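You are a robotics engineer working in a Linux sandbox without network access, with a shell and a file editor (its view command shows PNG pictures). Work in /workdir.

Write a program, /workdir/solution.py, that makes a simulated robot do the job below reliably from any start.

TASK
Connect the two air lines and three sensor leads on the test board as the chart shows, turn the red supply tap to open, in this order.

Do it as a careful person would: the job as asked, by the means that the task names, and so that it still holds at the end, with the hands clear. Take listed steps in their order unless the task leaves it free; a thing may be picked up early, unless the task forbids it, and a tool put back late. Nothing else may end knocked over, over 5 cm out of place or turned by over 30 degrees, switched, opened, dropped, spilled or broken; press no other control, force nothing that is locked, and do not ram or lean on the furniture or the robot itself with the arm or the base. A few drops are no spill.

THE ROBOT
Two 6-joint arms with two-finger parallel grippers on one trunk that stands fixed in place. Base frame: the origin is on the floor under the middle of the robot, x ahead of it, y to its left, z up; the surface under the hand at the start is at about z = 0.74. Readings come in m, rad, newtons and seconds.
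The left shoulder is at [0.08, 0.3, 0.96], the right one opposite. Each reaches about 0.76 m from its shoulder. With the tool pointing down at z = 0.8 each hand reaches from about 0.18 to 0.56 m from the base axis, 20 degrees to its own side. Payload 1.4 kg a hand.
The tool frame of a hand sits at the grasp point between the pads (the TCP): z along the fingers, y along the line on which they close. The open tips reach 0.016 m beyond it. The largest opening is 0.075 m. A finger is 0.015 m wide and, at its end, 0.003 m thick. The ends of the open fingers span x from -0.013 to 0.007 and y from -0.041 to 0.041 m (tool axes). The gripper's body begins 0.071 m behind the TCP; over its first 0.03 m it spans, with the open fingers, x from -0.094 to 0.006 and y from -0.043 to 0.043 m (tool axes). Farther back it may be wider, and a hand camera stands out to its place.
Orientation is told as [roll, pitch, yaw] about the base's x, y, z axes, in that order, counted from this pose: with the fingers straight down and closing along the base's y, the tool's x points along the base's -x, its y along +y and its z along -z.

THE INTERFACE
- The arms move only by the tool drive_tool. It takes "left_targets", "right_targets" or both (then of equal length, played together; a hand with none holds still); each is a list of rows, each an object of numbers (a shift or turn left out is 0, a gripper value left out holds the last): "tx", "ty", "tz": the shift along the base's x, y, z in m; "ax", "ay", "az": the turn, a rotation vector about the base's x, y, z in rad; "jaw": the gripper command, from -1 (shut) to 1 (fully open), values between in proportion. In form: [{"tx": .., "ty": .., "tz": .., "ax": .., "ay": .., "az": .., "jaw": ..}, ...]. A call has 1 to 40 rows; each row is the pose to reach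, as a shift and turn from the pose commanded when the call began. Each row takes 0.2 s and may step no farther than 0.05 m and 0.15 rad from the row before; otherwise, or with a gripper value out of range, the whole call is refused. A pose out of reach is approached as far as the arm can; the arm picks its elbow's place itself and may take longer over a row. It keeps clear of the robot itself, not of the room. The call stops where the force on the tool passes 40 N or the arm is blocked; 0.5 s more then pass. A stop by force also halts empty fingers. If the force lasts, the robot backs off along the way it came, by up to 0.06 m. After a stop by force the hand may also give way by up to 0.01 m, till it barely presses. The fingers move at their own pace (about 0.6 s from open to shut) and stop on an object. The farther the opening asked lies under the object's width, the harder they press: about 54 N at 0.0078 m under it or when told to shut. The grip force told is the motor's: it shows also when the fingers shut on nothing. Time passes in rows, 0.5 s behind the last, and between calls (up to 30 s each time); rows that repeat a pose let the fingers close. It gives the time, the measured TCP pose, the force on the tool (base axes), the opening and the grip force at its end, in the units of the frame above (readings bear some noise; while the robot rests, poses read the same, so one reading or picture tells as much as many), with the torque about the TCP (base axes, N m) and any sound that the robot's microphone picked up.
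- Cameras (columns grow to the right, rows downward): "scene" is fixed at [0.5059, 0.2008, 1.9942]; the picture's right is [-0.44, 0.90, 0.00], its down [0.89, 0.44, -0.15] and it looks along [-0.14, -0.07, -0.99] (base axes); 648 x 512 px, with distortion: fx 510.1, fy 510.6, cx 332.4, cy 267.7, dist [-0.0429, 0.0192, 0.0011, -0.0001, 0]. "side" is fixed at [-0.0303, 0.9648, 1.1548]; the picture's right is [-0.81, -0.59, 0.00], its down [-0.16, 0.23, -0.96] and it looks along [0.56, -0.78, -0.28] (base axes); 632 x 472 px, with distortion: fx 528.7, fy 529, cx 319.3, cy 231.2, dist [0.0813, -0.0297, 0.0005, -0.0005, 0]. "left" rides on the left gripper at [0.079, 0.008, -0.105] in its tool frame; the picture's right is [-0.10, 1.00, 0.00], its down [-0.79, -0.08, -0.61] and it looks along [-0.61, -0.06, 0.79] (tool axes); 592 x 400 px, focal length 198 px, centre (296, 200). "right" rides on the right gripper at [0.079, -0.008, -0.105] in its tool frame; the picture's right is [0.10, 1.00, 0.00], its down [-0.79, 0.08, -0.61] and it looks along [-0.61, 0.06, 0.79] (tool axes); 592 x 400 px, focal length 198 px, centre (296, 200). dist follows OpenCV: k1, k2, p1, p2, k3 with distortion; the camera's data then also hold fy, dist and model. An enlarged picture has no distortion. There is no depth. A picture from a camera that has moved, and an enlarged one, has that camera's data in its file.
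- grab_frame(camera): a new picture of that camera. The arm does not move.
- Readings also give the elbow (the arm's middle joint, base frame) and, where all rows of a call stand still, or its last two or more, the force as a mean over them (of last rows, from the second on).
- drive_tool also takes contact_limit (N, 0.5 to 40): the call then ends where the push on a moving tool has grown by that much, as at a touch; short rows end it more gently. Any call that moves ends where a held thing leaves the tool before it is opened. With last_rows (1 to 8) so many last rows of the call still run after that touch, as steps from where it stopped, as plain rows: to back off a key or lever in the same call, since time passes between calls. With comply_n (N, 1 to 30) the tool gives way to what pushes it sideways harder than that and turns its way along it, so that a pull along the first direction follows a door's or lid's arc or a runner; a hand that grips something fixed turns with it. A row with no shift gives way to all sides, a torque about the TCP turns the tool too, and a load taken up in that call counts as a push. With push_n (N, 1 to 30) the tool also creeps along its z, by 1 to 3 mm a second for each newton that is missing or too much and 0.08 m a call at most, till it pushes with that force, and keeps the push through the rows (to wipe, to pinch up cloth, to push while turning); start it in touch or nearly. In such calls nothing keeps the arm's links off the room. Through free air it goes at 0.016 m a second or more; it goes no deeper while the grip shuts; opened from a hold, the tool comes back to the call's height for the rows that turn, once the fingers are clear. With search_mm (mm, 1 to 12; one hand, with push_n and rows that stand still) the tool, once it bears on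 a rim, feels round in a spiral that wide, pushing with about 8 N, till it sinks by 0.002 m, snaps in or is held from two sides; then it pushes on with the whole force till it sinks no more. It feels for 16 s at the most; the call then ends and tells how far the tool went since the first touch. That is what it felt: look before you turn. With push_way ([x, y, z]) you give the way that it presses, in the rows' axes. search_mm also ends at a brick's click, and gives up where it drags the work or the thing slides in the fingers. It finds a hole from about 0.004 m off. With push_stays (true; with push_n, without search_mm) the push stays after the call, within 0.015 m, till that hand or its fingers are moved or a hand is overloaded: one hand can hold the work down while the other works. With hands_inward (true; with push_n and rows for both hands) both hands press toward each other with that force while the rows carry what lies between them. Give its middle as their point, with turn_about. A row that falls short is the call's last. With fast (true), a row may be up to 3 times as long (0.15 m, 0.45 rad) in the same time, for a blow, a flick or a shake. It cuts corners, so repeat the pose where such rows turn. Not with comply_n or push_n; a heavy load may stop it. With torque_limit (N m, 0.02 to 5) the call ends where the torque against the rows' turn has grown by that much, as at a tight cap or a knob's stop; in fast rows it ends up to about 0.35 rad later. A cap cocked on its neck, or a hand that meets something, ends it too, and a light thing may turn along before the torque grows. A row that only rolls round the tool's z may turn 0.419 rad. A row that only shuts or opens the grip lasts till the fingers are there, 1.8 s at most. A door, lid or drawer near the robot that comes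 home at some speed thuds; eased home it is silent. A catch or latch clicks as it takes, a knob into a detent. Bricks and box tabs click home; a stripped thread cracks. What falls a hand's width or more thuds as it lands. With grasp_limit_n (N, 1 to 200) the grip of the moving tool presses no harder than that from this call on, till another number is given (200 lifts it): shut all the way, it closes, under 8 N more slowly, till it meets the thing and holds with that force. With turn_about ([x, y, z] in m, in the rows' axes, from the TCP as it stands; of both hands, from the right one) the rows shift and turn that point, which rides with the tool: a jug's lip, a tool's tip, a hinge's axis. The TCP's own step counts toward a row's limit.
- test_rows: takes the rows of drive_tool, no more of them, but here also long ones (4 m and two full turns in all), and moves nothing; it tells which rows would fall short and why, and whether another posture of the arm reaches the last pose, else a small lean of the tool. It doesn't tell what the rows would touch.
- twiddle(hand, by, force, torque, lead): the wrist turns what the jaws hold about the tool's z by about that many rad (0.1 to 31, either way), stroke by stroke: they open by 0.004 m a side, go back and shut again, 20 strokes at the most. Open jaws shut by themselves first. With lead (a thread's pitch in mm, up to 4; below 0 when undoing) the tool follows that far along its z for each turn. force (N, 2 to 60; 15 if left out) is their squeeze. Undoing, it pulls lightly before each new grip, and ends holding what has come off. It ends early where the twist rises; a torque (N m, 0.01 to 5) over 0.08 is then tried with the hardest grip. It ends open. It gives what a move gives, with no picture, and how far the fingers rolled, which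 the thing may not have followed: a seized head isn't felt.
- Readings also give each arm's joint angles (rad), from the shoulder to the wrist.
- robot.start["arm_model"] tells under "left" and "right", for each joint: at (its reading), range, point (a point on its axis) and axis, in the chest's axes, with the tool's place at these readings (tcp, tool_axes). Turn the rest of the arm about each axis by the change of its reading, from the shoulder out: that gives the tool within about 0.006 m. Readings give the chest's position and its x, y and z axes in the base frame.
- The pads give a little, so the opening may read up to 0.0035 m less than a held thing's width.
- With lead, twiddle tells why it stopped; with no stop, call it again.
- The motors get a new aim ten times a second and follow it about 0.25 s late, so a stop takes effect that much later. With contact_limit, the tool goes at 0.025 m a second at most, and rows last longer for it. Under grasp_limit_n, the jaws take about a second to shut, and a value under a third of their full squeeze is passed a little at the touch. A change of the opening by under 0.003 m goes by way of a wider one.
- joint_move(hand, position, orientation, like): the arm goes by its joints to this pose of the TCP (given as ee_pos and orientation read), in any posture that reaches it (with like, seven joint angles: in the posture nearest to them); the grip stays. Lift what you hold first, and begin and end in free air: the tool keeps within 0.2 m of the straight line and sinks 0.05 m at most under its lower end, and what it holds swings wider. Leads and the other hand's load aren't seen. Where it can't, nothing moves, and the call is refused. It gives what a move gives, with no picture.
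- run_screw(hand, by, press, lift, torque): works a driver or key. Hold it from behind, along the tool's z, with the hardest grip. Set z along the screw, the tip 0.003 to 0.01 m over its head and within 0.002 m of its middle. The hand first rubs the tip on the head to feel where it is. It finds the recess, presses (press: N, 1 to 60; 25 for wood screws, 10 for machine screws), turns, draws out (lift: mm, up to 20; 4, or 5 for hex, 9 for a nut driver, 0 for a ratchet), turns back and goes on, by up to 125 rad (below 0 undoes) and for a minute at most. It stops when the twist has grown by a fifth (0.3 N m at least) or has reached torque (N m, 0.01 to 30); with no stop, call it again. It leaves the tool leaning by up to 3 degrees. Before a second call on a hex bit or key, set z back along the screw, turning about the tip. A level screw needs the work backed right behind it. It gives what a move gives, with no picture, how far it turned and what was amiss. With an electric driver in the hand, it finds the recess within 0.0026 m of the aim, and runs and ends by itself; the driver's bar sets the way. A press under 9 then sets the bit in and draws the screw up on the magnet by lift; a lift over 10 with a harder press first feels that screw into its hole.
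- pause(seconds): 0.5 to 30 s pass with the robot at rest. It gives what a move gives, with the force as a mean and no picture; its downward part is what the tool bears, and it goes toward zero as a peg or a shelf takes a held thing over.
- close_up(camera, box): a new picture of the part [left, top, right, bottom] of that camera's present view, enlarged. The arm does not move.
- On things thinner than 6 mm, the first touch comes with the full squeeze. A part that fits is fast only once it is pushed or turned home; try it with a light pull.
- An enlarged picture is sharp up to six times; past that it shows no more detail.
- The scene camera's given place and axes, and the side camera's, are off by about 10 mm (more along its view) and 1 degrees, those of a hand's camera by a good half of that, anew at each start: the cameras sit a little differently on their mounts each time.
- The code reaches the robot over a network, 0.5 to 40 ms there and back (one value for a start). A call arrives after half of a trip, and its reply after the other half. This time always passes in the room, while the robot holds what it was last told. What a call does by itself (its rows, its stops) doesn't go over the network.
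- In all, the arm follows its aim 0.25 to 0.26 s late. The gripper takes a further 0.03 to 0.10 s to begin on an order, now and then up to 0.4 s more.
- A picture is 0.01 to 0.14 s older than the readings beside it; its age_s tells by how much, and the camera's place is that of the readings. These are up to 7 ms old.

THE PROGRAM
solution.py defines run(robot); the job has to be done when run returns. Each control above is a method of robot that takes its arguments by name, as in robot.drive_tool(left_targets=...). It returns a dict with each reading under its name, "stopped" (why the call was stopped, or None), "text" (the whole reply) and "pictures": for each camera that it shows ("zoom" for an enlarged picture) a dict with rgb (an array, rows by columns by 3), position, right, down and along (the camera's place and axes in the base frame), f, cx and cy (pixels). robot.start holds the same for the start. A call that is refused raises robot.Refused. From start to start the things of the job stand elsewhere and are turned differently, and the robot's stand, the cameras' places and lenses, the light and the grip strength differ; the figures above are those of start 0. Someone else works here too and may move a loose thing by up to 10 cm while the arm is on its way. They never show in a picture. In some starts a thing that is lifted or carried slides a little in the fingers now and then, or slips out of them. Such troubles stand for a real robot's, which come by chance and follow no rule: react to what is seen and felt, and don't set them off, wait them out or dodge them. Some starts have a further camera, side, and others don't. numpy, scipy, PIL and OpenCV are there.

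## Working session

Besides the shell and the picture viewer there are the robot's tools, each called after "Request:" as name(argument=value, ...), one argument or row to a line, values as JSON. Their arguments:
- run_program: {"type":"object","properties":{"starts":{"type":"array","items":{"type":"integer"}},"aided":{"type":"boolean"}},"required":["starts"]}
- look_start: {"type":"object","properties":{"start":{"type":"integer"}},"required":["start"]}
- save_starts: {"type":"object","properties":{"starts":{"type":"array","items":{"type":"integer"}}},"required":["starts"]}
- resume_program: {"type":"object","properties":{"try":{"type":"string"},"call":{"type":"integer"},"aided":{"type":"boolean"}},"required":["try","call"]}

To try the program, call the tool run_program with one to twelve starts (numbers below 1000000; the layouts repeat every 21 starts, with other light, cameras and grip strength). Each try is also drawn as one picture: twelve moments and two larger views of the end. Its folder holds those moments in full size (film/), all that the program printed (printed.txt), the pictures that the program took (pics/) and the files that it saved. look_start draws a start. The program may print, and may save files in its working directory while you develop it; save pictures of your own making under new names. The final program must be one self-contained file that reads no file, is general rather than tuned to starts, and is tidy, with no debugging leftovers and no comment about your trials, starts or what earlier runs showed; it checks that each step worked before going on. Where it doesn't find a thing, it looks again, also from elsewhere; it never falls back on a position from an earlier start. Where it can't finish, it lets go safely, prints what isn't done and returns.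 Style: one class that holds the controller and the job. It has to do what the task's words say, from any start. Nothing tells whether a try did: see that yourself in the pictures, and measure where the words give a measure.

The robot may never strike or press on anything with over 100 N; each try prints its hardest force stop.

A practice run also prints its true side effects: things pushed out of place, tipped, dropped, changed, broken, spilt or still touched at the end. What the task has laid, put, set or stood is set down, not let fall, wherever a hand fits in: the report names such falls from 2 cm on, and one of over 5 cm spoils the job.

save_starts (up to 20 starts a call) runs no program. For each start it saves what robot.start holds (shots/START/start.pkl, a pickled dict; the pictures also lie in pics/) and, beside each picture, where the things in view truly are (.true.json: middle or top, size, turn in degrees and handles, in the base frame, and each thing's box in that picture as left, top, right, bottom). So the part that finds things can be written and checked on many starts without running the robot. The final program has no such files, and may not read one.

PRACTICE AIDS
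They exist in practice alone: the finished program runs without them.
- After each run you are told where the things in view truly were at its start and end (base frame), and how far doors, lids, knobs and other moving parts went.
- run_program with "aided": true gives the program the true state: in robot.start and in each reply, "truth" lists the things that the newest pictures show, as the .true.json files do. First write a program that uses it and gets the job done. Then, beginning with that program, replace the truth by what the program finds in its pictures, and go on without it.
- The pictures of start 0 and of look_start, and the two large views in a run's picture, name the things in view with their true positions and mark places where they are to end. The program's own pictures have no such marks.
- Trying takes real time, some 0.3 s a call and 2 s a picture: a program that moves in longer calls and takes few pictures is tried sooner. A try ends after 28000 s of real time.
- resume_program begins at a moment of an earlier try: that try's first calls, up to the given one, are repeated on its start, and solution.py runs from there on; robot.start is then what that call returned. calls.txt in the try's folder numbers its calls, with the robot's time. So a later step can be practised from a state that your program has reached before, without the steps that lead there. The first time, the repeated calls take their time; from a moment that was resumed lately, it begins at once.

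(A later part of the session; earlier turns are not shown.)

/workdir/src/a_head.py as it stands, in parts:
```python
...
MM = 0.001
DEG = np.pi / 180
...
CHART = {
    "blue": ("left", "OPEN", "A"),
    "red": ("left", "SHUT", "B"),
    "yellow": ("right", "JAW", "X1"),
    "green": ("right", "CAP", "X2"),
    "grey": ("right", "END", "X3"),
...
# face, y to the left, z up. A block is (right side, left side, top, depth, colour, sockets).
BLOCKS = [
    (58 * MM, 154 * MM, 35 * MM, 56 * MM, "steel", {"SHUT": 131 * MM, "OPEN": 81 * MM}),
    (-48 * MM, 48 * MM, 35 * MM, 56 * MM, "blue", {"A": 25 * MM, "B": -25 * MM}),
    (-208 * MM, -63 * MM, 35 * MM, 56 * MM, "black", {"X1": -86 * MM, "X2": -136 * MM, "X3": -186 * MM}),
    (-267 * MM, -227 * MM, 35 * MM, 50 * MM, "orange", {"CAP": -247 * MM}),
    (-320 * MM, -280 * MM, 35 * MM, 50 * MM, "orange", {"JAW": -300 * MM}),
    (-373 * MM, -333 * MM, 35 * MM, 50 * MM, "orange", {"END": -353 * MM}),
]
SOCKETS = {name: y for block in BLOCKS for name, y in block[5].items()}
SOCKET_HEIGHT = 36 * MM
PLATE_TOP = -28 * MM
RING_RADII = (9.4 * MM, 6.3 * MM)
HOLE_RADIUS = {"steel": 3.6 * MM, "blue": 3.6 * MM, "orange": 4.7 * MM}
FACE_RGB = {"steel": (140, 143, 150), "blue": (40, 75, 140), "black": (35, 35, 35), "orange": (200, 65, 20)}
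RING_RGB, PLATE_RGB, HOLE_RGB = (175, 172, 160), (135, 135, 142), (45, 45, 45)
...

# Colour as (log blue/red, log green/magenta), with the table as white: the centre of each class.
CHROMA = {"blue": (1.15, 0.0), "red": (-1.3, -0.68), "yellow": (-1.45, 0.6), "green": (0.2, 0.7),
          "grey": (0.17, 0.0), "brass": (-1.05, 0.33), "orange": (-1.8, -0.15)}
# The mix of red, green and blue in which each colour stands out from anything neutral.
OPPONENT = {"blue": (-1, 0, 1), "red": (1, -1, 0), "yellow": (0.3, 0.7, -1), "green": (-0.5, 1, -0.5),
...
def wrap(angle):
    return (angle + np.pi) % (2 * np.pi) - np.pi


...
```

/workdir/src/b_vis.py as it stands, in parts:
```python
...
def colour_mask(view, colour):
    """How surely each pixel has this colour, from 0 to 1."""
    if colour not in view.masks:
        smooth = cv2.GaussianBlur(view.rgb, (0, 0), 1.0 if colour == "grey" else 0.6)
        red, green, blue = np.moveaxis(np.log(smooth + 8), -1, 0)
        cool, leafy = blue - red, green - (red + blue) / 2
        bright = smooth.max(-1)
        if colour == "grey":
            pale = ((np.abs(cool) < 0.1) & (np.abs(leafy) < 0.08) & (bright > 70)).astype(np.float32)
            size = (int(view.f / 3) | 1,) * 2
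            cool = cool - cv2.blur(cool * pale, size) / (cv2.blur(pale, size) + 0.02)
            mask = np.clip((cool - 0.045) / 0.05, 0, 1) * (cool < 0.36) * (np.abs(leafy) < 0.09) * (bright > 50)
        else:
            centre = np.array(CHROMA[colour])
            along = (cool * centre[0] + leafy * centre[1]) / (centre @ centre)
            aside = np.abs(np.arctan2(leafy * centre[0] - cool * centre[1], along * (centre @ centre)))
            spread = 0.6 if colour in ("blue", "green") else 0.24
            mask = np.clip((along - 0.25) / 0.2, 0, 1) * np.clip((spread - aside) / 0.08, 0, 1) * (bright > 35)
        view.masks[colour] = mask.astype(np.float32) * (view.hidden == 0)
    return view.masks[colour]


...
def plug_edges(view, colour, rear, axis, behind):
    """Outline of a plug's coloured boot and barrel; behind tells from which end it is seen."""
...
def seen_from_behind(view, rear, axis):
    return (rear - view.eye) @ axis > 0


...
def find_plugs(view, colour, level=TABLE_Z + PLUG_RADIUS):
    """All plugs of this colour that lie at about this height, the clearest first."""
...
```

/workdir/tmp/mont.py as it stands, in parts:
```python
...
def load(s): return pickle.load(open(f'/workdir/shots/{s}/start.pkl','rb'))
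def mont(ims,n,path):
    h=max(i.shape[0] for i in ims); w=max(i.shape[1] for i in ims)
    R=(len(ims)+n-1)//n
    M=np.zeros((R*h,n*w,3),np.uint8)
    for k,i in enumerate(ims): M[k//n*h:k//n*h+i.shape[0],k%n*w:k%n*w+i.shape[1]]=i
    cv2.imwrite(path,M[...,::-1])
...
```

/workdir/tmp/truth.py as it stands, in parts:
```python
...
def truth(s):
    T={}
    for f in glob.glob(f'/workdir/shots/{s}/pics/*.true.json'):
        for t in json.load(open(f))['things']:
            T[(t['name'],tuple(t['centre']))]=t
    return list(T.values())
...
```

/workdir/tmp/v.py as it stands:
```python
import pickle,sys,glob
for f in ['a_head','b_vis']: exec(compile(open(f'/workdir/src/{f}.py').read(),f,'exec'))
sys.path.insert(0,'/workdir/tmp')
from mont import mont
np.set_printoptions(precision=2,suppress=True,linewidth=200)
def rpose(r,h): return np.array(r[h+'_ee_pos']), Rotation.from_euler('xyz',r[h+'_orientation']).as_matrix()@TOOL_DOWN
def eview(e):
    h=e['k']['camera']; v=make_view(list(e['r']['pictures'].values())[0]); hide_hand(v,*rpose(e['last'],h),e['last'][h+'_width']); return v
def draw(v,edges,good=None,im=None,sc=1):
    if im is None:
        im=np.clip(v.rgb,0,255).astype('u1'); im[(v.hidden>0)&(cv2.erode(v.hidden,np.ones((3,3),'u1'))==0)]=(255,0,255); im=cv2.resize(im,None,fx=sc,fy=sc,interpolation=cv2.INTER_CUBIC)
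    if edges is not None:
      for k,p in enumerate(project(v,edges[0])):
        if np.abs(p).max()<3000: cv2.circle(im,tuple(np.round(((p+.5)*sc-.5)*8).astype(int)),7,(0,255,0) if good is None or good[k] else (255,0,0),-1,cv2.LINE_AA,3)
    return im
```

```bash
cd /workdir; ls start0/pics runs/006_start4 runs/006_start4/pics | head -60; cat tmp/mp.py tmp/mont.py tmp/truth.py tmp/t_board.py; sed -n 80,200p solution.py; python3 -c "
import pickle
s=pickle.load(open('shots/0/start.pkl','rb')); print(s['text'][:1500]); print(s['arm_model']['left'])"
```

```text
runs/006_start4:
calls.txt
film
film.png
log.pkl
pics
printed.txt
solution.py

runs/006_start4/pics:
000_left.json
000_left.png
000_right.json
000_right.png
000_scene.json
000_scene.png
000_side.json
000_side.png
005_right.json
005_right.png
006_right.json
006_right.png
007_zoom.json
007_zoom.png
012_left.json
012_left.png
013_zoom.json
013_zoom.png
016_right.json
016_right.png
017_zoom.json
017_zoom.png
022_left.json
022_left.png
023_zoom.json
023_zoom.png
031_zoom.json
031_zoom.png
037_zoom.json
037_zoom.png
045_zoom.json
045_zoom.png
051_zoom.json
051_zoom.png
052_zoom.json
052_zoom.png
059_zoom.json
059_zoom.png
065_zoom.json
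065_zoom.png
073_zoom.json
073_zoom.png
081_zoom.json
081_zoom.png
082_zoom.json
082_zoom.png

start0/pics:
000_left.json
000_left.png
import sys,cv2,numpy as np,os
# usage: mp.py out ncols scale files...
out,n,sc=sys.argv[1],int(sys.argv[2]),float(sys.argv[3]); ims=[]
for f in sys.argv[4:]:
    i=cv2.imread(f); i=cv2.resize(i,None,fx=sc,fy=sc,interpolation=cv2.INTER_AREA if sc<1 else cv2.INTER_CUBIC); cv2.putText(i,os.path.basename(f)[:-4],(3,14),0,0.5,(0,255,255),1); ims.append(i)
h=max(i.shape[0] for i in ims); w=max(i.shape[1] for i in ims)
M=np.zeros(((len(ims)+n-1)//n*h,n*w,3),np.uint8)
for k,i in enumerate(ims): M[k//n*h:k//n*h+i.shape[0],k%n*w:k%n*w+i.shape[1]]=i
cv2.imwrite(out,M)
import pickle,cv2,numpy as np,sys
def load(s): return pickle.load(open(f'/workdir/shots/{s}/start.pkl','rb'))
def mont(ims,n,path):
    h=max(i.shape[0] for i in ims); w=max(i.shape[1] for i in ims)
    R=(len(ims)+n-1)//n
    M=np.zeros((R*h,n*w,3),np.uint8)
    for k,i in enumerate(ims): M[k//n*h:k//n*h+i.shape[0],k%n*w:k%n*w+i.shape[1]]=i
    cv2.imwrite(path,M[...,::-1])
if __name__=='__main__':
    for cam in ['scene','side']:
      for b in range(0,24,6):
        ims=[]
        for s in range(b,b+6):
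            i=load(s)['pictures'][cam]['rgb'].copy(); cv2.putText(i,str(s),(5,25),0,0.9,(255,255,0),2); ims.append(i)
        mont(ims,3,f'tmp/m_{cam}_{b}.png')
import json,glob,pickle,numpy as np
def truth(s):
    T={}
    for f in glob.glob(f'/workdir/shots/{s}/pics/*.true.json'):
        for t in json.load(open(f))['things']:
            T[(t['name'],tuple(t['centre']))]=t
    return list(T.values())
if __name__=='__main__':
  for s in range(24):
    d=pickle.load(open(f'shots/{s}/start.pkl','rb'))
    T=truth(s)
    o=f'{s} L{np.round(d["left_ee_pos"],2)} R{np.round(d["right_ee_pos"],2)} chest {d["chest position"][2]} '
    for t in T:
        if 'tap' in t['name']: o+=f'tap {t["pivot"]}'
    o+='\n   '
    for c in ['blue','red','yellow','green','grey']:
        o+=' | '+c[:3]+' '+' '.join(f'({t["centre"][0]:.2f},{t["centre"][1]:.2f},{t["centre"][2]:.3f},{t["yaw"]+90:.0f})' for t in T if t['name'].startswith(c) and 'plug' in t['name'])
    print(o)
exec(open('/workdir/tmp/v.py').read())
import time
log=pickle.load(open('runs/004_start4/log.pkl','rb'))
ims=[];out=[]
for e in [e for e in log if e['tag']=='board' and e['name']=='close_up']+[e for e in log if e['tag']=='id' and e['name']=='close_up'][::8]:
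    v=eview(e); t=time.time(); o=np.array([0.445,0.215,0.776]); near=Y*(v.eye[1]-0.215)
    f=fit_board(v,o,np.eye(3),near,25*MM); print(f.count,round(f.share,2),f.params[:3]*1000,f.params[3:]/DEG,'sd',np.sqrt(np.diag(f.covariance))*np.r_[[1000]*3,[57]*3],round(time.time()-t,2))
    ims.append(draw(v,placed(board_edges(),f.origin,f.axes),f.good)); out.append((v,f))
mont(ims[:12],3,'tmp/a.png'); pickle.dump(out,open('tmp/bf.pkl','wb'))
    c.go('left',[0.42,0.16,0.93],ori(0),jaw=-1); c.go('right',[0.36,-0.06,0.93],ori(0,0),jaw=1); c.go('right',[0.45,0.02,0.93],ori(45,80),hold=3)
    c.call('grab_frame','fing',camera='right'); look('right',np.array([0.44,0.16,0.96]),2,'fing')
    c.go('right',[0.4,-0.3,0.93],ori(0,0),jaw=-1)
    for h,col in (('left','blue'),('right','yellow')):
        t=plug(col); P=np.array(t['centre'])
        c.go(h,[P[0]+0.05,P[1],0.88],ori(0,0),jaw=-1); c.settle(h,np.array([P[0]+0.05,P[1],0.86]),ori(0,0),1); look(h,P,3,'top')
    h='left'
    c.go(h,[0.38,0.30,0.88],ori(35),jaw=1); c.settle(h,np.array([0.41,0.265,0.80]),ori(35),2); look(h,np.array([0.445,0.265,0.776]),3,'sock')
    c.go(h,[0.38,0.30,0.88],ori(30),jaw=1)
    for h,col,y in (('left','blue',0.24),('right','yellow',-0.085)):
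        t=plug(col); a=t['yaw']+90; d=np.array([np.cos(np.radians(a)),np.sin(np.radians(a)),0]); p=np.array(t['centre'])-0.015*d
        c.go(h,np.r_[p[:2],0.86],ori(30,a),jaw=-0.1)
        c.settle(h,np.r_[p[:2],0.785],ori(30,a),tag='hov'); c.zoom(h,3,(296,170),'grasp')
        c.settle(h,np.r_[p[:2],0.764],ori(30,a),tag='low'); c.zoom(h,3,(296,170),'grasp')
        pc,Rc=c.cmd[h]
        for i in range(5):
            pc=pc-[0,0,0.003]; r=c.go(h,pc,Rc); print('down',r[h+'_ee_pos'],r[h+'_orientation'],r[h+'_wrist_force'])
        r=c.go(h,pc+[0,0,0.005],Rc,jaw=-1,hold=5); print(r['text']); c.zoom(h,3,(296,170),'grasp')
        c.settle(h,np.r_[p[:2],0.80],ori(30,a),1)
        c.settle(h,np.array([0.37,y,0.80]),ori(30),1)
        c.settle(h,np.array([0.385,y,0.786]),ori(30),tag='pre'); c.zoom(h,3,(296,170),'grasp'); c.zoom(h,1.5,(296,170),'grasp');print(c.last['text'])
    c.save()
clock: 0.0
left_ee_pos: [0.3969, 0.2996, 0.8832]
left_orientation: [0.009, -0.004, -0.021]
left_wrist_force: [-0.6, -0.5, 0.1]
left_torque: [-0.03, 0.0, -0.02]
left_width: 0.075
left_gripper_force: 0.1
left_joint angles: [0.007, 0.464, 0.0, 1.637, 1.037, 1.58, -0.012]
left_elbow: [0.1971, 0.2987, 1.1934]
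right_ee_pos: [0.3587, -0.4952, 0.8863]
right_orientation: [-0.005, -0.014, -0.019]
right_wrist_force: [0.4, -0.2, 0.0]
right_torque: [0.0, 0.0, -0.01]
right_width: 0.0748
right_gripper_force: 0.1
right_joint angles: [-0.52, 0.503, 0.0, 1.566, 1.058, 1.569, -0.501]
right_elbow: [0.19, -0.3758, 1.1934]
chest position: [0.0, 0.0, 0.9598]
chest axes: [[1.0, 0.0, 0.0], [0.0, 1.0, 0.0], [0.0, 0.0, 1.0]]
{'at': [0.00733, 0.46496, 0.0, 1.6366, 1.03673, 1.57917, -0.01274], 'range': [[-2.58309, 3.01942], [-1.53589, 2.05949], [0.0, 0.0], [0.03491, 3.05433], [-1.53589, 1.53589], [0.03491, 3.10669], [-2.05949, 2.05949]], 'point': [[0.06, 0.3, -0.0409], [0.08, 0.2998, 0.0], [0.08, 0.2998, 0.0], [0.1984, 0.299, 0.236], [0.44, 0.2972, 0.1637], [0.4798, 0.2969, 0.0898], [0.4404, 0.2975, 0.0544]], 'axis': [[0.0, 0.0, -1.0], [0.0073, 1.0, 0.0], [0.0, 0.0, 0.0], [0.0073, 1.0, 0.0], [0.0073, 1.0, 0.0], [1.0, -0.0073, 0.0034], [-0.0034, -0.0083, 1.0]], 'slides': [False, False, False, False, False, False, False], 'tcp': [0.3969, 0.2995, -0.0767], 'tool_axes': [[-0.9998, 0.0201, -0.0033], [0.0201, 0.9998, 0.0084], [0.0034, 0.0083, -1.0]]}
```

View /workdir/start0/pics/000_scene.png

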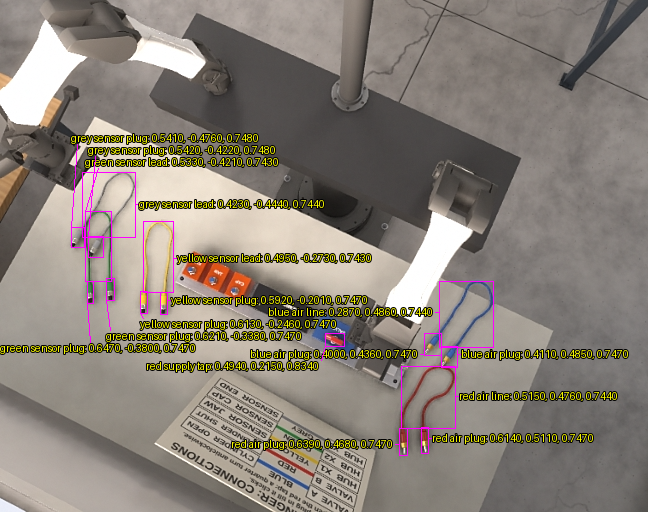

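```bash
cd /workdir; P=runs/006_start4/pics; python3 tmp/mp.py tmp/a.png 3 0.9 $P/023_zoom.png $P/031_zoom.png $P/037_zoom.png $P/045_zoom.png $P/051_zoom.png $P/052_zoom.png $P/059_zoom.png $P/065_zoom.png $P/073_zoom.png; cat runs/006_start4/printed.txt | head -70
```

```text
settle  0 [ 4.  -1.2  2.6] [ 0.0597 -0.6873  0.4014]
settle  0 [ 1.3 -0.1 -0.2] [ 0.0003 -0.2865  0.1146]
settle  0 [-3.4  0.7 -2.2] [-0.0945  0.6225 -0.0079]
settle  1 [-0.6  1.  -0.6] [ 0.1877 -0.1794  0.2463]
settle hov 0 [ 0.0794 -1.385  -1.1   ] [-0.1823  0.3304  0.0785]
settle hov 1 [1.7794 1.715  0.5   ] [ 0.1748 -0.4342 -0.0932]
settle hov 2 [-1.2206 -0.485  -1.    ] [ 0.0262  0.492  -0.094 ]
settle hov 3 [-1.8206  0.615  -1.3   ] [-0.0945  0.0965  0.1353]
settle low 0 [-0.6206 -0.585  -2.5   ] [-0.0825  0.3255 -0.0364]
settle low 1 [-0.0206 -0.385  -1.6   ] [0.0048 0.0915 0.0206]
settle low 2 [-3.2206  0.715  -1.6   ] [-0.109   0.8427  0.3941]
settle low 3 [-1.3206 -1.385  -0.6   ] [-0.1811  0.3311 -0.3226]
down [0.3853, 0.4045, 0.7643] [0.002, -0.531, -0.059] [1.5, 0.6, -1.6]
down [0.3877, 0.4052, 0.7648] [0.007, -0.539, -0.063] [1.7, 0.7, -0.4]
down [0.3896, 0.4059, 0.7652] [0.012, -0.548, -0.066] [-0.2, 0.3, 1.1]
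down [0.3927, 0.407, 0.7663] [0.019, -0.562, -0.07] [-0.2, 0.3, 1.9]
down [0.3936, 0.4072, 0.7638] [0.021, -0.564, -0.071] [0.2, 0.6, 2.4]
clock: 41.5
left_ee_pos: [0.3932, 0.4069, 0.7639]
left_orientation: [0.021, -0.564, -0.07]
left_wrist_force: [1.5, 0.3, 0.7]
left_mean force: [1.44, 1.22, 0.19]
left_torque: [0.0, 0.01, 0.1]
left_width: 0.0133
left_gripper_force: 55.3
left_joint angles: [-0.365, 0.408, 0.0, 2.389, -0.183, 1.363, -0.372]
left_elbow: [0.1769, 0.3428, 1.2012]
right_ee_pos: [0.4585, -0.2201, 0.8573]
right_orientation: [-0.004, -0.004, 0.002]
right_wrist_force: [-0.5, 0.4, 1.4]
right_mean force: [-0.15, -0.3, 1.11]
right_torque: [-0.03, 0.02, 0.08]
right_width: 0.0
right_gripper_force: 42.4
right_joint angles: [0.18, 0.763, 0.0, 1.26, 1.115, 1.574, 0.178]
right_elbow: [0.2562, -0.2658, 1.1501]
left joints allow a turn about the tool's z of: [1.745, -2.618]
chest position: [-0.0001, -0.0, 0.9599]
chest axes: [[1.0, 0.0, 0.0], [0.0, 1.0, 0.0], [0.0, 0.0, 1.0]]
settle  0 [4.1794 3.215  4.7   ] [ 0.5021 -0.7956  0.2248]
settle  0 [ 0.1 -2.8  0.9] [-0.0019 -0.3095 -0.6875]
settle pre 0 [-1.2 -1.5 -0.9] [-0.1492  0.4927 -0.0853]
settle pre 1 [-0.4 -0.6 -0.1] [0.1986 0.1489 0.1143]
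clock: 46.5
left_ee_pos: [0.3846, 0.2394, 0.7859]
left_orientation: [0.004, -0.521, 0.0]
left_wrist_force: [2.4, -0.9, -1.7]
left_torque: [-0.07, 0.05, 0.06]
left_width: 0.0133
left_gripper_force: 55.0
left_joint angles: [0.215, 0.281, 0.0, 2.426, -0.075, 1.679, 0.185]
left_elbow: [0.1487, 0.2814, 1.2117]
right_ee_pos: [0.4583, -0.22, 0.8569]
right_orientation: [-0.004, -0.002, 0.002]
right_wrist_force: [0.6, -0.4, 1.2]
right_torque: [0.03, 0.03, 0.04]
right_width: 0.0
right_gripper_force: 42.0
right_joint angles: [0.18, 0.763, 0.0, 1.26, 1.115, 1.574, 0.178]
right_elbow: [0.2562, -0.2658, 1.1501]
left joints allow a turn about the tool's z of: [2.269, -1.92]
chest position: [-0.0001, -0.0, 0.9599]
chest axes: [[1.0, 0.0, 0.0], [0.0, 1.0, 0.0], [0.0, 0.0, 1.0]]
settle hov 0 [ 1.1954 -0.9697 -2.5   ] [-0.0209  0.6387  0.1671]
settle hov 1 [ 1.1954 -0.0697 -1.7   ] [-0.0118  0.0322  0.1681]
settle hov 2 [-2.3046  0.2303 -1.9   ] [-0.4415  0.4855 -0.1457]
settle hov 3 [-2.2046 -0.9697 -1.5   ] [-0.0359  0.3893  0.0532]
settle low 0 [-1.4046  0.3303 -3.    ] [-0.2624  0.4287  0.0539]
settle low 1 [ 1.7954 -0.2697 -0.4   ] [ 0.1983 -0.2574 -0.2327]
settle low 2 [-3.6046 -0.3697 -1.4   ] [-0.4005  0.8052  0.1116]
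```

View /workdir/tmp/a.png

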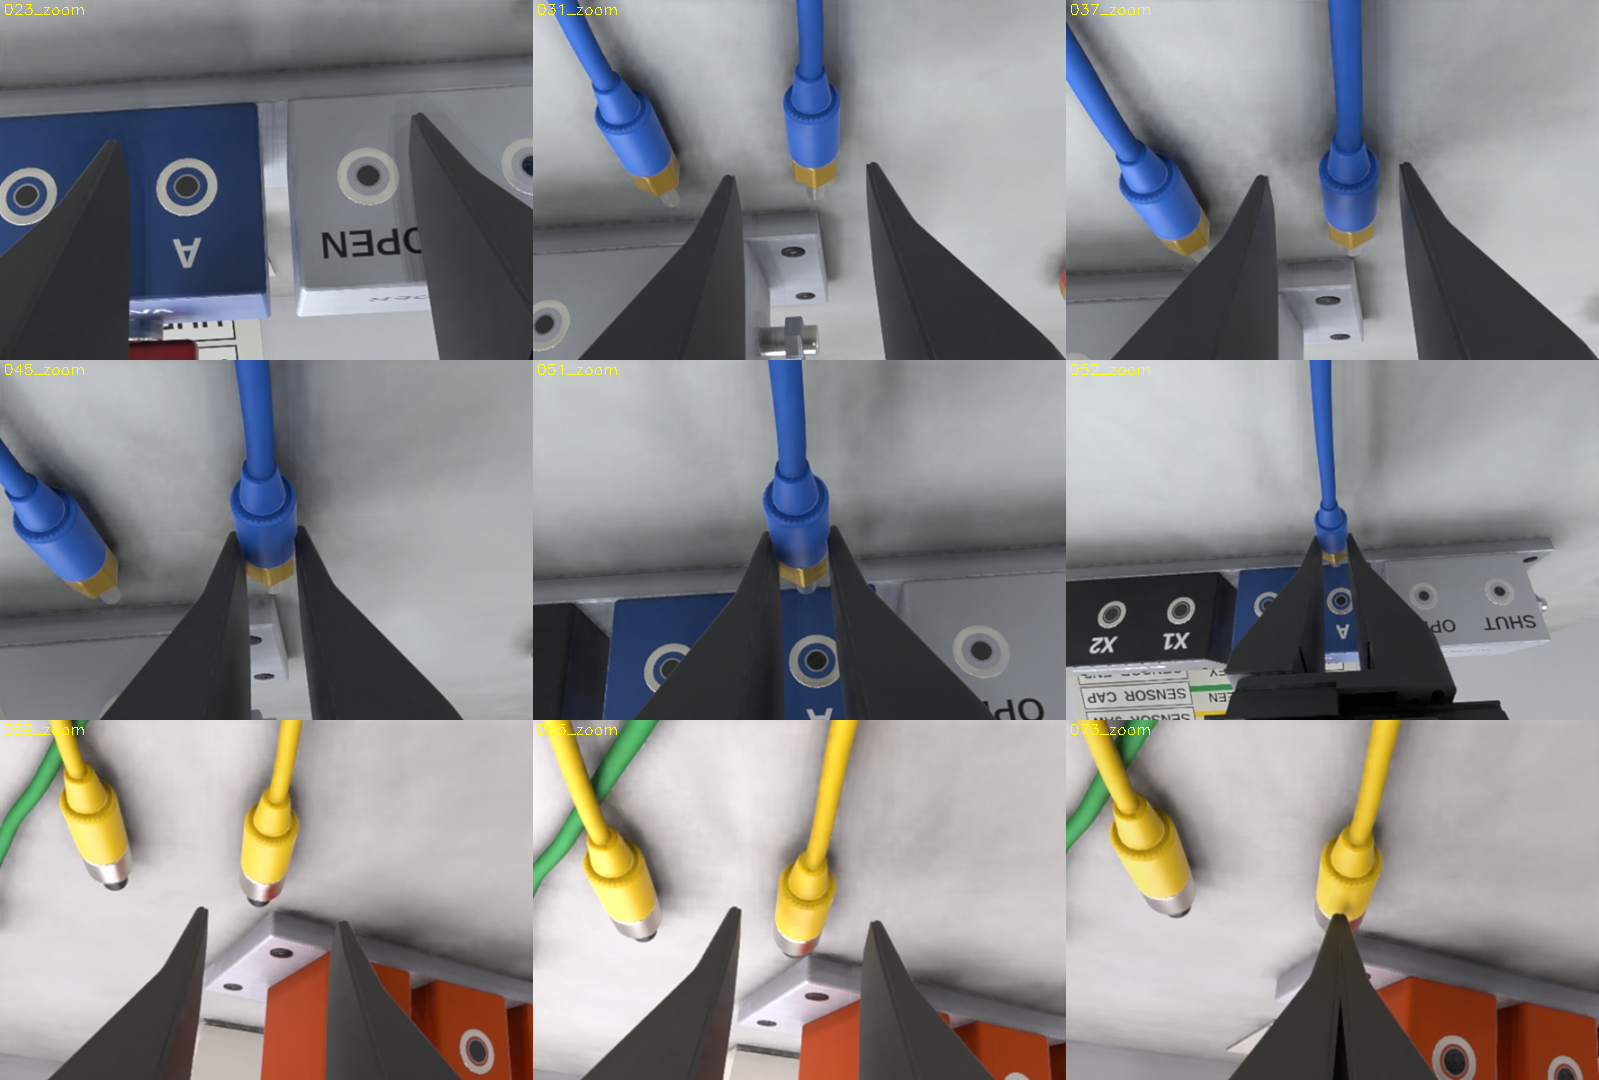

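```bash
cd /workdir; python3 - <<'E'
s=open('src/a_head.py').read()
a=s.index('BLOCKS = ['); b=s.index('FACE_RGB')
s=s[:a]+'''BLOCKS = [
    (58 * MM, 156 * MM, 32.7 * MM, 56 * MM, "steel", {"SHUT": 132.9 * MM, "OPEN": 82.1 * MM}),
    (-48 * MM, 48 * MM, 33.7 * MM, 56 * MM, "blue", {"A": 25.4 * MM, "B": -25.4 * MM}),
    (-210 * MM, -64 * MM, 33.7 * MM, 56 * MM, "black", {"X1": -87.1 * MM, "X2": -137.1 * MM, "X3": -187.1 * MM}),
    (-270 * MM, -230 * MM, 33.7 * MM, 50 * MM, "orange", {"CAP": -249.8 * MM}),
    (-325 * MM, -285 * MM, 33.7 * MM, 50 * MM, "orange", {"JAW": -304.7 * MM}),
    (-380 * MM, -340 * MM, 33.7 * MM, 50 * MM, "orange", {"END": -359.7 * MM}),
]
SOCKETS = {name: y for block in BLOCKS for name, y in block[5].items()}
SOCKET_HEIGHT = 36 * MM
PLATE_TOP = -27.6 * MM
RING_RADII = (9.7 * MM, 6.5 * MM)
HOLE_RADIUS = {"steel": 3.3 * MM, "blue": 3.3 * MM, "orange": 4.7 * MM}
'''+s[b:]
open('src/a_head.py','w').write(s)
E
cat > tmp/t_plug.py <<'E'
exec(open('/workdir/tmp/v.py').read())
import time
ims=[]
for s in map(int,sys.argv[1:]):
    log=pickle.load(open(f'runs/005_start{s}/log.pkl','rb'))
    for e in log:
        if e['name']=='close_up' and isinstance(e['tag'],tuple):
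            v=eview(e); c=e['tag'][1]; t=time.time(); P=find_plugs(v,c); im=draw(v,None)
            for p in P:
                im=draw(v,plug_edges(v,c,p.rear,p.axis,seen_from_behind(v,p.rear,p.axis)),p.good,im)
            print(s,c,np.array(e['tag'][2]),round(e['tag'][3]),round(time.time()-t,2),[(np.round(p.rear*1000),round(np.degrees(np.arctan2(p.axis[1],p.axis[0]))),round(p.score,2)) for p in P])
            ims.append(cv2.resize(im,None,fx=0.67,fy=0.67,interpolation=cv2.INTER_AREA))
mont(ims,4,'tmp/a.png')
E
python3 tmp/t_plug.py 0 1 2 2>&1 | sed 's/array//g;s/np.float..//g'
```

```text
0 blue [0.41 0.48 0.75] -12 0.13 [(([392., 481., 744.]), -11, (0.94)), (([382., 432., 745.]), -11, (0.93))]
0 red [0.61 0.51 0.75] 30 0.11 [(([601., 496., 743.]), 31, (1.0)), (([628., 453., 743.]), 32, (1.0))]
0 yellow [ 0.61 -0.25  0.75] 24 0.08 [(([ 607., -248.,  745.]), 25, (1.0)), (([ 586., -202.,  747.]), 25, (0.99))]
0 green [ 0.62 -0.34  0.75] 32 0.12 [(([ 616., -342.,  745.]), 32, (0.99)), (([ 643., -385.,  744.]), 31, (0.99))]
0 grey [ 0.54 -0.42  0.75] -3 0.01 []
1 blue [0.55 0.45 0.75] -2 0.11 [(([515., 453., 740.]), -5, (1.0)), (([518., 401., 738.]), -4, (0.97))]
1 red [0.49 0.54 0.75] 21 0.1 [(([452., 536., 740.]), 18, (1.0)), (([455., 498., 738.]), 25, (1.0))]
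1 yellow [ 0.45 -0.3   0.75] 19 0.08 [(([ 424., -302.,  743.]), 21, (1.0)), (([ 443., -350.,  743.]), 22, (1.0))]
1 green [ 0.59 -0.36  0.75] 28 0.12 [(([ 601., -413.,  743.]), 30, (1.0)), (([ 576., -369.,  744.]), 30, (1.0))]
1 grey [ 0.41 -0.49  0.75] -2 0.15 [(([ 395., -537.,  744.]), 0, (0.94)), (([ 396., -486.,  744.]), -1, (0.87))]
2 blue [0.53 0.45 0.75] 19 0.1 [(([512., 444., 740.]), 20, (1.0)), (([530., 396., 740.]), 20, (1.0))]
2 red [0.43 0.58 0.75] 28 0.1 [(([413., 573., 742.]), 28, (1.0)), (([438., 529., 741.]), 29, (1.0))]
2 yellow [ 0.5  -0.29  0.75] 23 0.08 []
2 green [ 0.57 -0.4   0.75] 34 0.12 [(([ 595., -441.,  744.]), 37, (1.0)), (([ 565., -400.,  744.]), 37, (1.0))]
2 grey [ 0.43 -0.46  0.75] 1 0.01 []
```

View /workdir/tmp/a.png

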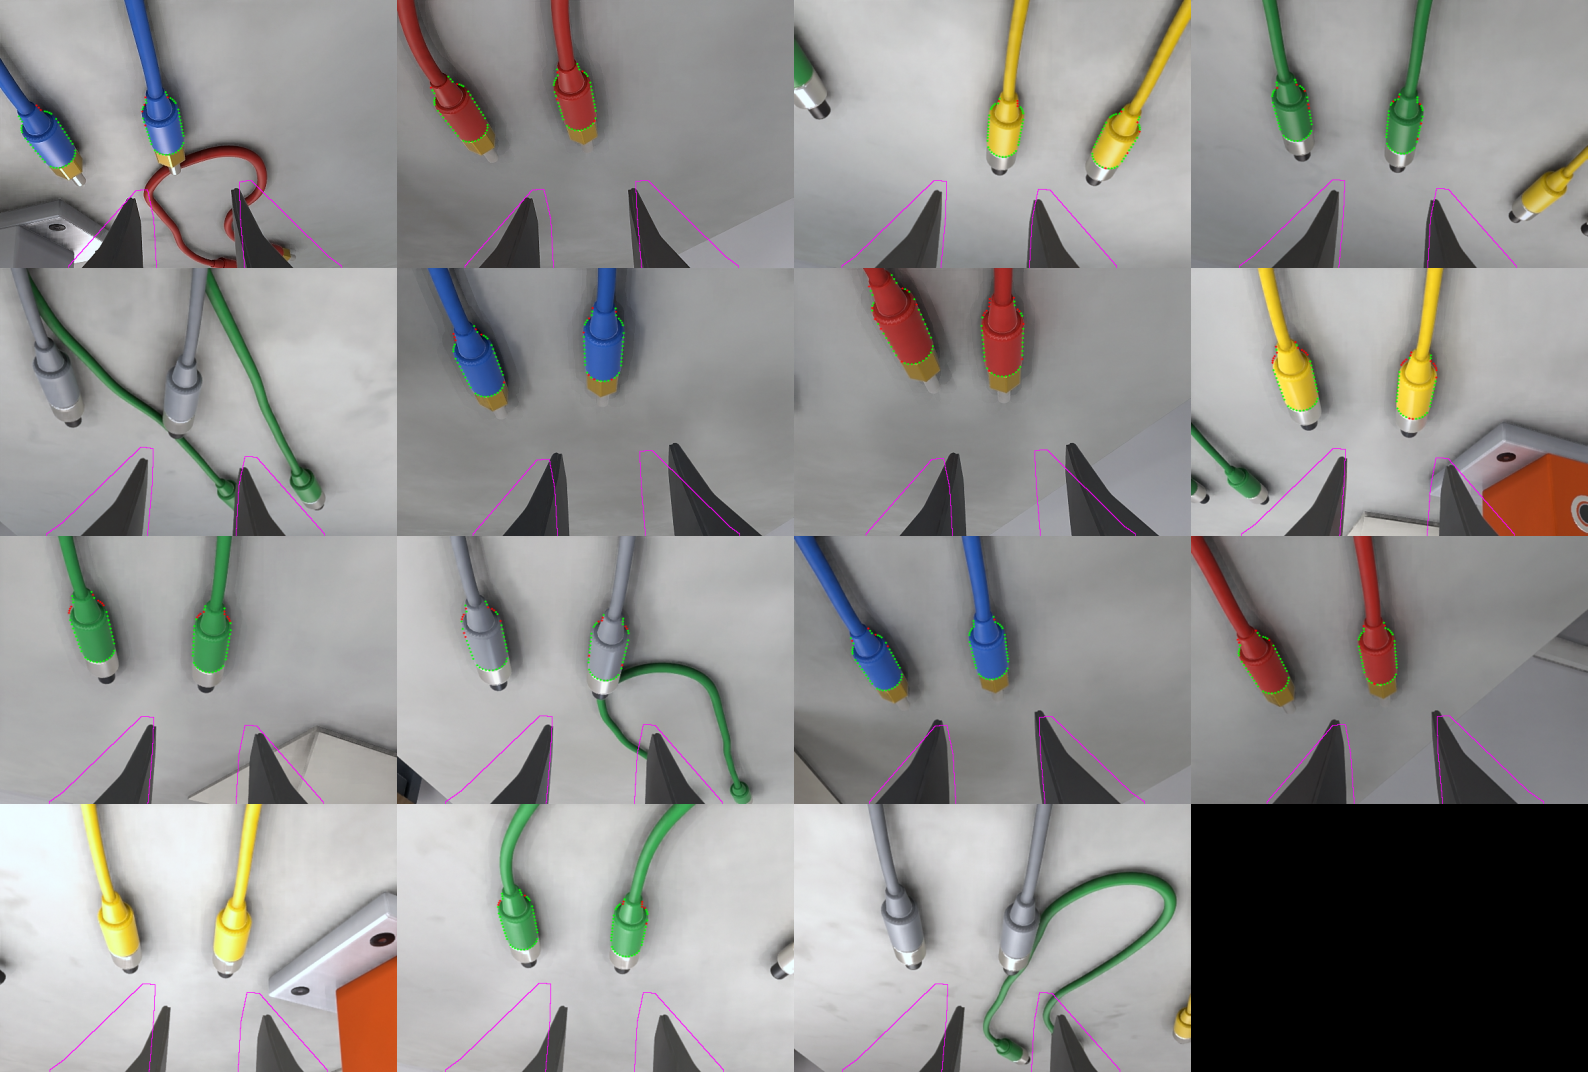

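```bash
cd /workdir; cat > tmp/t_mask.py <<'E'
exec(open('/workdir/tmp/v.py').read())
ims=[]
for s in [0,1,2,3,5,6,7,8,9,10,11,12]:
    log=pickle.load(open(f'runs/005_start{s}/log.pkl','rb'))
    for e in log:
        if e['name']=='close_up' and isinstance(e['tag'],tuple) and e['tag'][1]==sys.argv[1]:
            v=eview(e); c=e['tag'][1]
            sm=cv2.GaussianBlur(v.rgb,(0,0),1.0); r,g,b=np.moveaxis(np.log(sm+8),-1,0)
            m=colour_mask(v,c)
            print(s,v.white,np.percentile(v.rgb.max(-1),[10,50,90]))
            im=np.hstack([np.clip(v.rgb,0,255),np.dstack([np.clip(128+(b-r)*600,0,255)]*3),np.dstack([m*255]*3)]).astype('u1')
            ims.append(cv2.resize(im[:300],None,fx=0.45,fy=0.45,interpolation=cv2.INTER_AREA))
mont(ims,2,'tmp/a.png')
E
python3 tmp/t_mask.py grey
```

```text
0 [1.06 1.   0.94] [105.59 171.08 195.24]
1 [0.98 0.99 1.03] [102.95 176.77 192.23]
2 [1.05 1.   0.95] [123.41 188.63 224.19]
5 [0.99 1.   1.02] [107.02 158.29 197.86]
6 [1.03 1.01 0.96] [ 98.19 143.45 155.41]
7 [0.98 1.01 1.01] [122.96 179.77 195.66]
8 [0.98 1.02 1.  ] [120.74 163.26 175.63]
9 [1.02 1.   0.99] [ 99.45 180.32 191.96]
10 [1.02 1.   0.98] [ 66.24 127.   143.69]
11 [1.03 1.   0.97] [ 98.29 178.   193.47]
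12 [1.1  0.99 0.91] [ 92.86 183.91 203.94]
```

View /workdir/tmp/a.png

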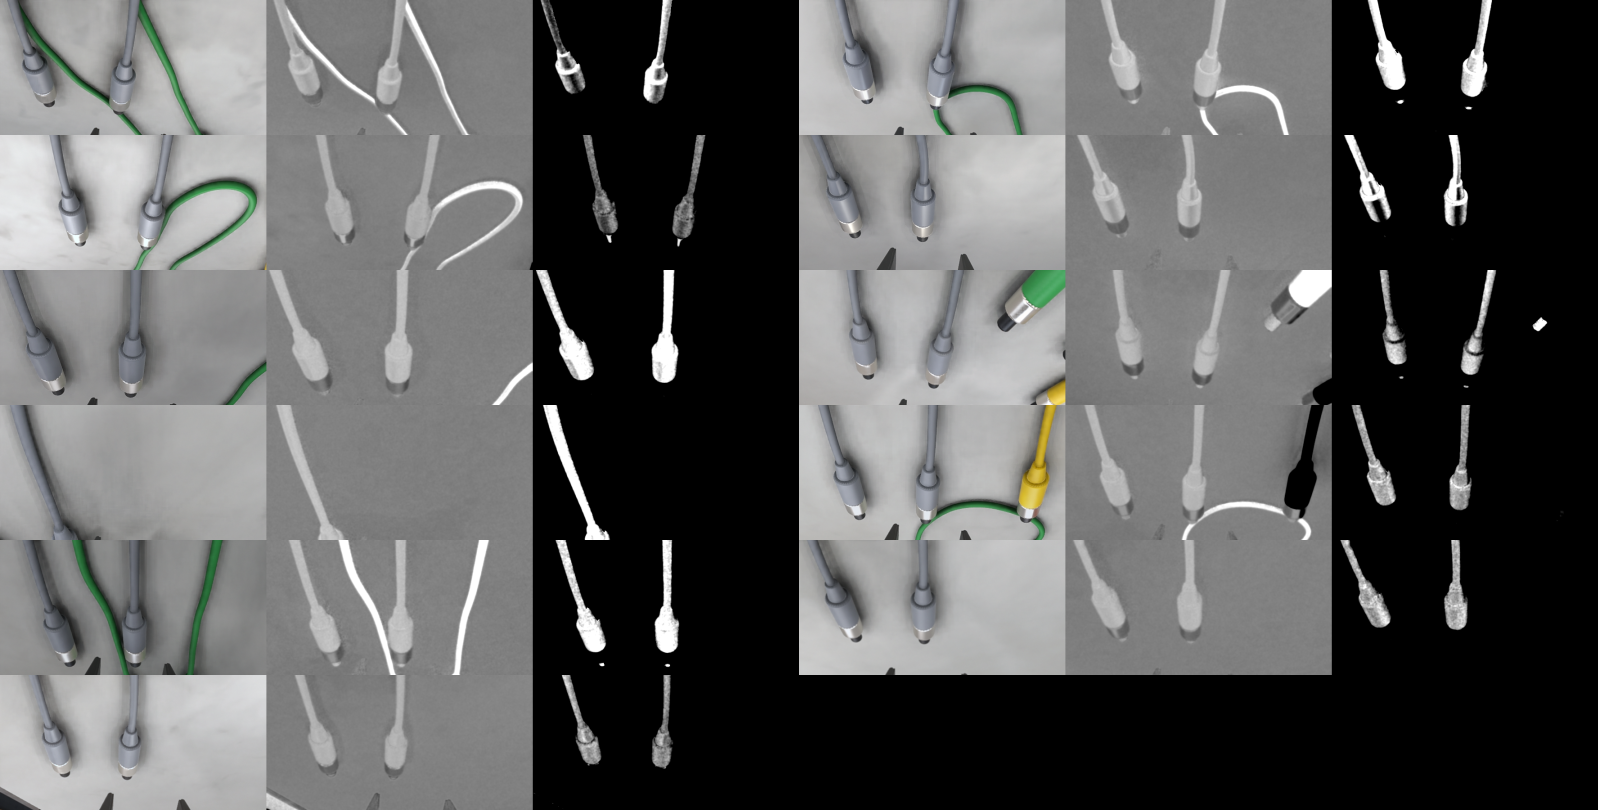

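```bash
cd /workdir; cat > tmp/t_hue.py <<'E'
exec(open('/workdir/tmp/v.py').read())
H=np.zeros((800,800),np.float32)
import collections
for s in [0,1,2,3,5,6,7,8,9,10,11,12]:
    log=pickle.load(open(f'runs/005_start{s}/log.pkl','rb'))
    for e in log:
        if e['name'] in('close_up',):
            v=eview(e)
            sm=cv2.GaussianBlur(v.rgb,(0,0),0.6); r,g,b=np.moveaxis(np.log(sm+8),-1,0)
            cool,leafy=b-r,g-(r+b)/2; ok=sm.max(-1)>35
            H+=np.histogram2d(-leafy[ok],cool[ok],800,[[-2,2],[-2.4,1.6]])[0]
im=np.dstack([np.clip(np.log1p(H)*45,0,255).astype('u1')]*3).copy()
for n,(a,b) in CHROMA.items():
    p=(int((a+2.4)*200),int((2-b)*200)); cv2.circle(im,p,3,(0,0,255),-1); cv2.putText(im,n,p,0,0.5,(0,255,255))
for a in range(0,360,10):
    cv2.putText(im,str(a),(int(470+300*np.cos(a*DEG)),int(404-300*np.sin(a*DEG))),0,0.35,(0,255,0))
cv2.imwrite('tmp/a.png',im[100:720])
E
python3 tmp/t_hue.py
```

```text
(no output)
```

View /workdir/tmp/a.png

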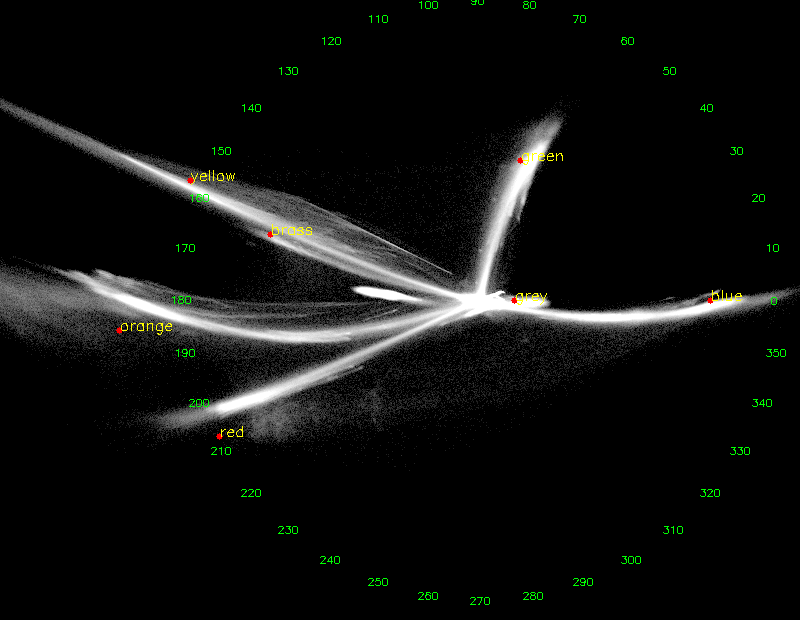

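```bash
cd /workdir; python3 - <<'E'
s=open('src/a_head.py').read()
a=s.index('# Colour as (log'); b=s.index('# The mix of red')
s=s[:a]+'''# Colour lies in the plane of log blue/red and log green/magenta, with the table as white.
# Each class has a hue, a half-width of that hue and a least saturation.
HUES = {"blue": (-5 * DEG, 22 * DEG, 0.42), "red": (213 * DEG, 16 * DEG, 0.4), "yellow": (150 * DEG, 18 * DEG, 0.42),
        "green": (80 * DEG, 28 * DEG, 0.2), "brass": (158 * DEG, 14 * DEG, 0.3), "orange": (183 * DEG, 13 * DEG, 0.7)}
'''+s[b:]
open('src/a_head.py','w').write(s)
s=open('src/b_vis.py').read()
a=s.index('        if colour == "grey":\n            pale'); b=s.index('        view.masks[colour] = mask')
s=s[:a]+'''        if colour == "grey":
            neutral = np.where((np.abs(cool) < 0.14) & (np.abs(leafy) < 0.08) & (bright > 70), cool, 0)
            step = max(int(view.f / 50), 1)
            ground = ndimage.percentile_filter(neutral[::step, ::step], 35, 15)
            cool = cool - cv2.resize(ground, cool.shape[::-1])
            mask = np.clip((cool - 0.025) / 0.03, 0, 1) * (cool < 0.3) * (np.abs(leafy) < 0.09) * (bright > 50)
        else:
            hue, spread, least = HUES[colour]
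            aside = np.abs(wrap(np.arctan2(leafy, cool) - hue))
            mask = (np.clip((np.hypot(cool, leafy) / least - 0.8) / 0.4, 0, 1)
                    * np.clip((spread - aside) / (3 * DEG) + 0.5, 0, 1) * (bright > 35))
'''+s[b:]
open('src/b_vis.py','w').write(s)
E
python3 tmp/t_plug.py 0 1 2 3 5 6 7 8 9 10 11 12 2>&1 | sed 's/array//g;s/np.float..//g' | awk '{n=gsub(/\]\)/,"])"); if(n!=2 || $0 ~ /\(0\.[5-7]/) print}'
cat > tmp/t_surv.py <<'E'
exec(open('/workdir/tmp/v.py').read())
import time
from truth import truth
ims=[]
for s in map(int,sys.argv[1:]):
    log=pickle.load(open(f'runs/005_start{s}/log.pkl','rb')); T=[t for t in truth(s) if 'plug' in t['name']]
    for e in log:
        if e['name'] in('close_up','grab_frame') and e['tag']=='survey':
            v=eview(e); t=time.time(); im=draw(v,None); o=''
            for c in CHART:
                P=find_plugs(v,c)
                for p in P:
                    im=draw(v,plug_edges(v,c,p.rear,p.axis,seen_from_behind(v,p.rear,p.axis)),p.good,im)
                    d=[np.linalg.norm(np.array(t['centre'])-p.rear-0.018*p.axis) for t in T if t['name'].startswith(c)]
                    o+=f' {c[:3]}:{min(d+[9])*1000:.0f}/{np.degrees(np.arctan2(p.axis[1],p.axis[0])):.0f}/{p.score:.2f}'
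            print(s,e['k']['camera'],round(v.f),round(time.time()-t,2),o)
            ims.append(cv2.resize(im,None,fx=0.67,fy=0.67,interpolation=cv2.INTER_AREA))
mont(ims,4,'tmp/a.png')
E
python3 tmp/t_surv.py 2 6
```

```text
5 red [0.51 0.64 0.75] 11 0.14 [(([478., 633., 761.]), 11, (1.0)), (([501., 572., 750.]), 8, (0.62))]
8 red [0.68 0.47 0.75] 14 0.02 []
8 grey [ 0.6  -0.51  0.75] 38 0.09 [(([ 609., -516.,  752.]), 38, (0.91))]
9 grey [ 0.42 -0.31  0.75] 13 0.21 [(([ 414., -320.,  744.]), 14, (0.84)), (([ 427., -369.,  745.]), 14, (0.78)), (([ 511., -145.,  747.]), 11, (0.53))]
12 yellow [ 0.59 -0.37  0.75] 5 0.09 [(([ 573., -410.,  737.]), 10, (1.0)), (([ 550., -362.,  747.]), 5, (0.77))]
2 left 198 0.94  blu:6/20/0.76 red:8/28/0.89 red:9/30/0.84 gre:474/-12/0.51 gre:584/-81/0.50
2 left 397 0.44  blu:7/19/0.80
2 left 397 0.25  blu:7/19/0.78 red:11/29/0.97 red:9/30/0.93
2 left 198 0.99  blu:6/17/0.95 blu:9/19/0.94 gre:578/-76/0.57
2 left 397 0.71  blu:11/20/1.00 blu:11/20/0.99
2 left 397 0.25  blu:10/19/1.00
2 right 198 0.68  yel:12/25/0.81 yel:12/25/0.81 gre:14/179/0.60 gre:17/175/0.52
2 right 397 0.2  yel:13/27/0.70 gre:10/5/0.72 gre:9/5/0.70
2 right 397 0.34  yel:14/28/0.53
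2 right 198 0.48  yel:9/25/0.89 yel:8/25/0.88 gre:12/43/0.82 gre:11/40/0.68
2 right 397 0.54  gre:10/40/0.94 gre:14/40/0.69
2 right 397 0.52  gre:9/40/0.92
6 left 198 0.75  blu:31/20/0.98 blu:27/17/0.79 red:25/1/0.82 gre:1435/89/0.53
6 left 397 0.77  red:25/-1/0.79
6 left 397 0.17  red:25/-1/0.78
6 left 198 0.92  blu:24/15/0.98 blu:27/18/0.98 red:17/1/0.86 red:18/1/0.82 gre:1394/88/0.60
6 left 397 1.04  blu:24/15/1.00 blu:27/17/1.00 red:17/1/0.99 red:19/2/0.97 gre:848/75/0.51
6 left 397 0.38  red:17/1/0.98 red:18/2/0.98
6 right 198 0.41  yel:68/-15/0.74 gre:9/7/0.97 gre:7/6/0.95 gre:14/18/0.80 gre:12/19/0.59
6 right 397 0.28  gre:8/7/0.99 gre:7/8/0.99 gre:10/20/0.92 gre:13/20/0.92
6 right 397 0.33  gre:7/7/0.99 gre:7/7/0.98
6 right 198 0.38  yel:9/-13/0.90 yel:63/-13/0.88 gre:3/8/0.92 gre:4/7/0.91
6 right 397 0.18  gre:3/7/1.00
6 right 397 0.33  yel:7/-14/0.96 yel:60/-13/0.95 gre:3/7/0.99 gre:7/7/0.57
```

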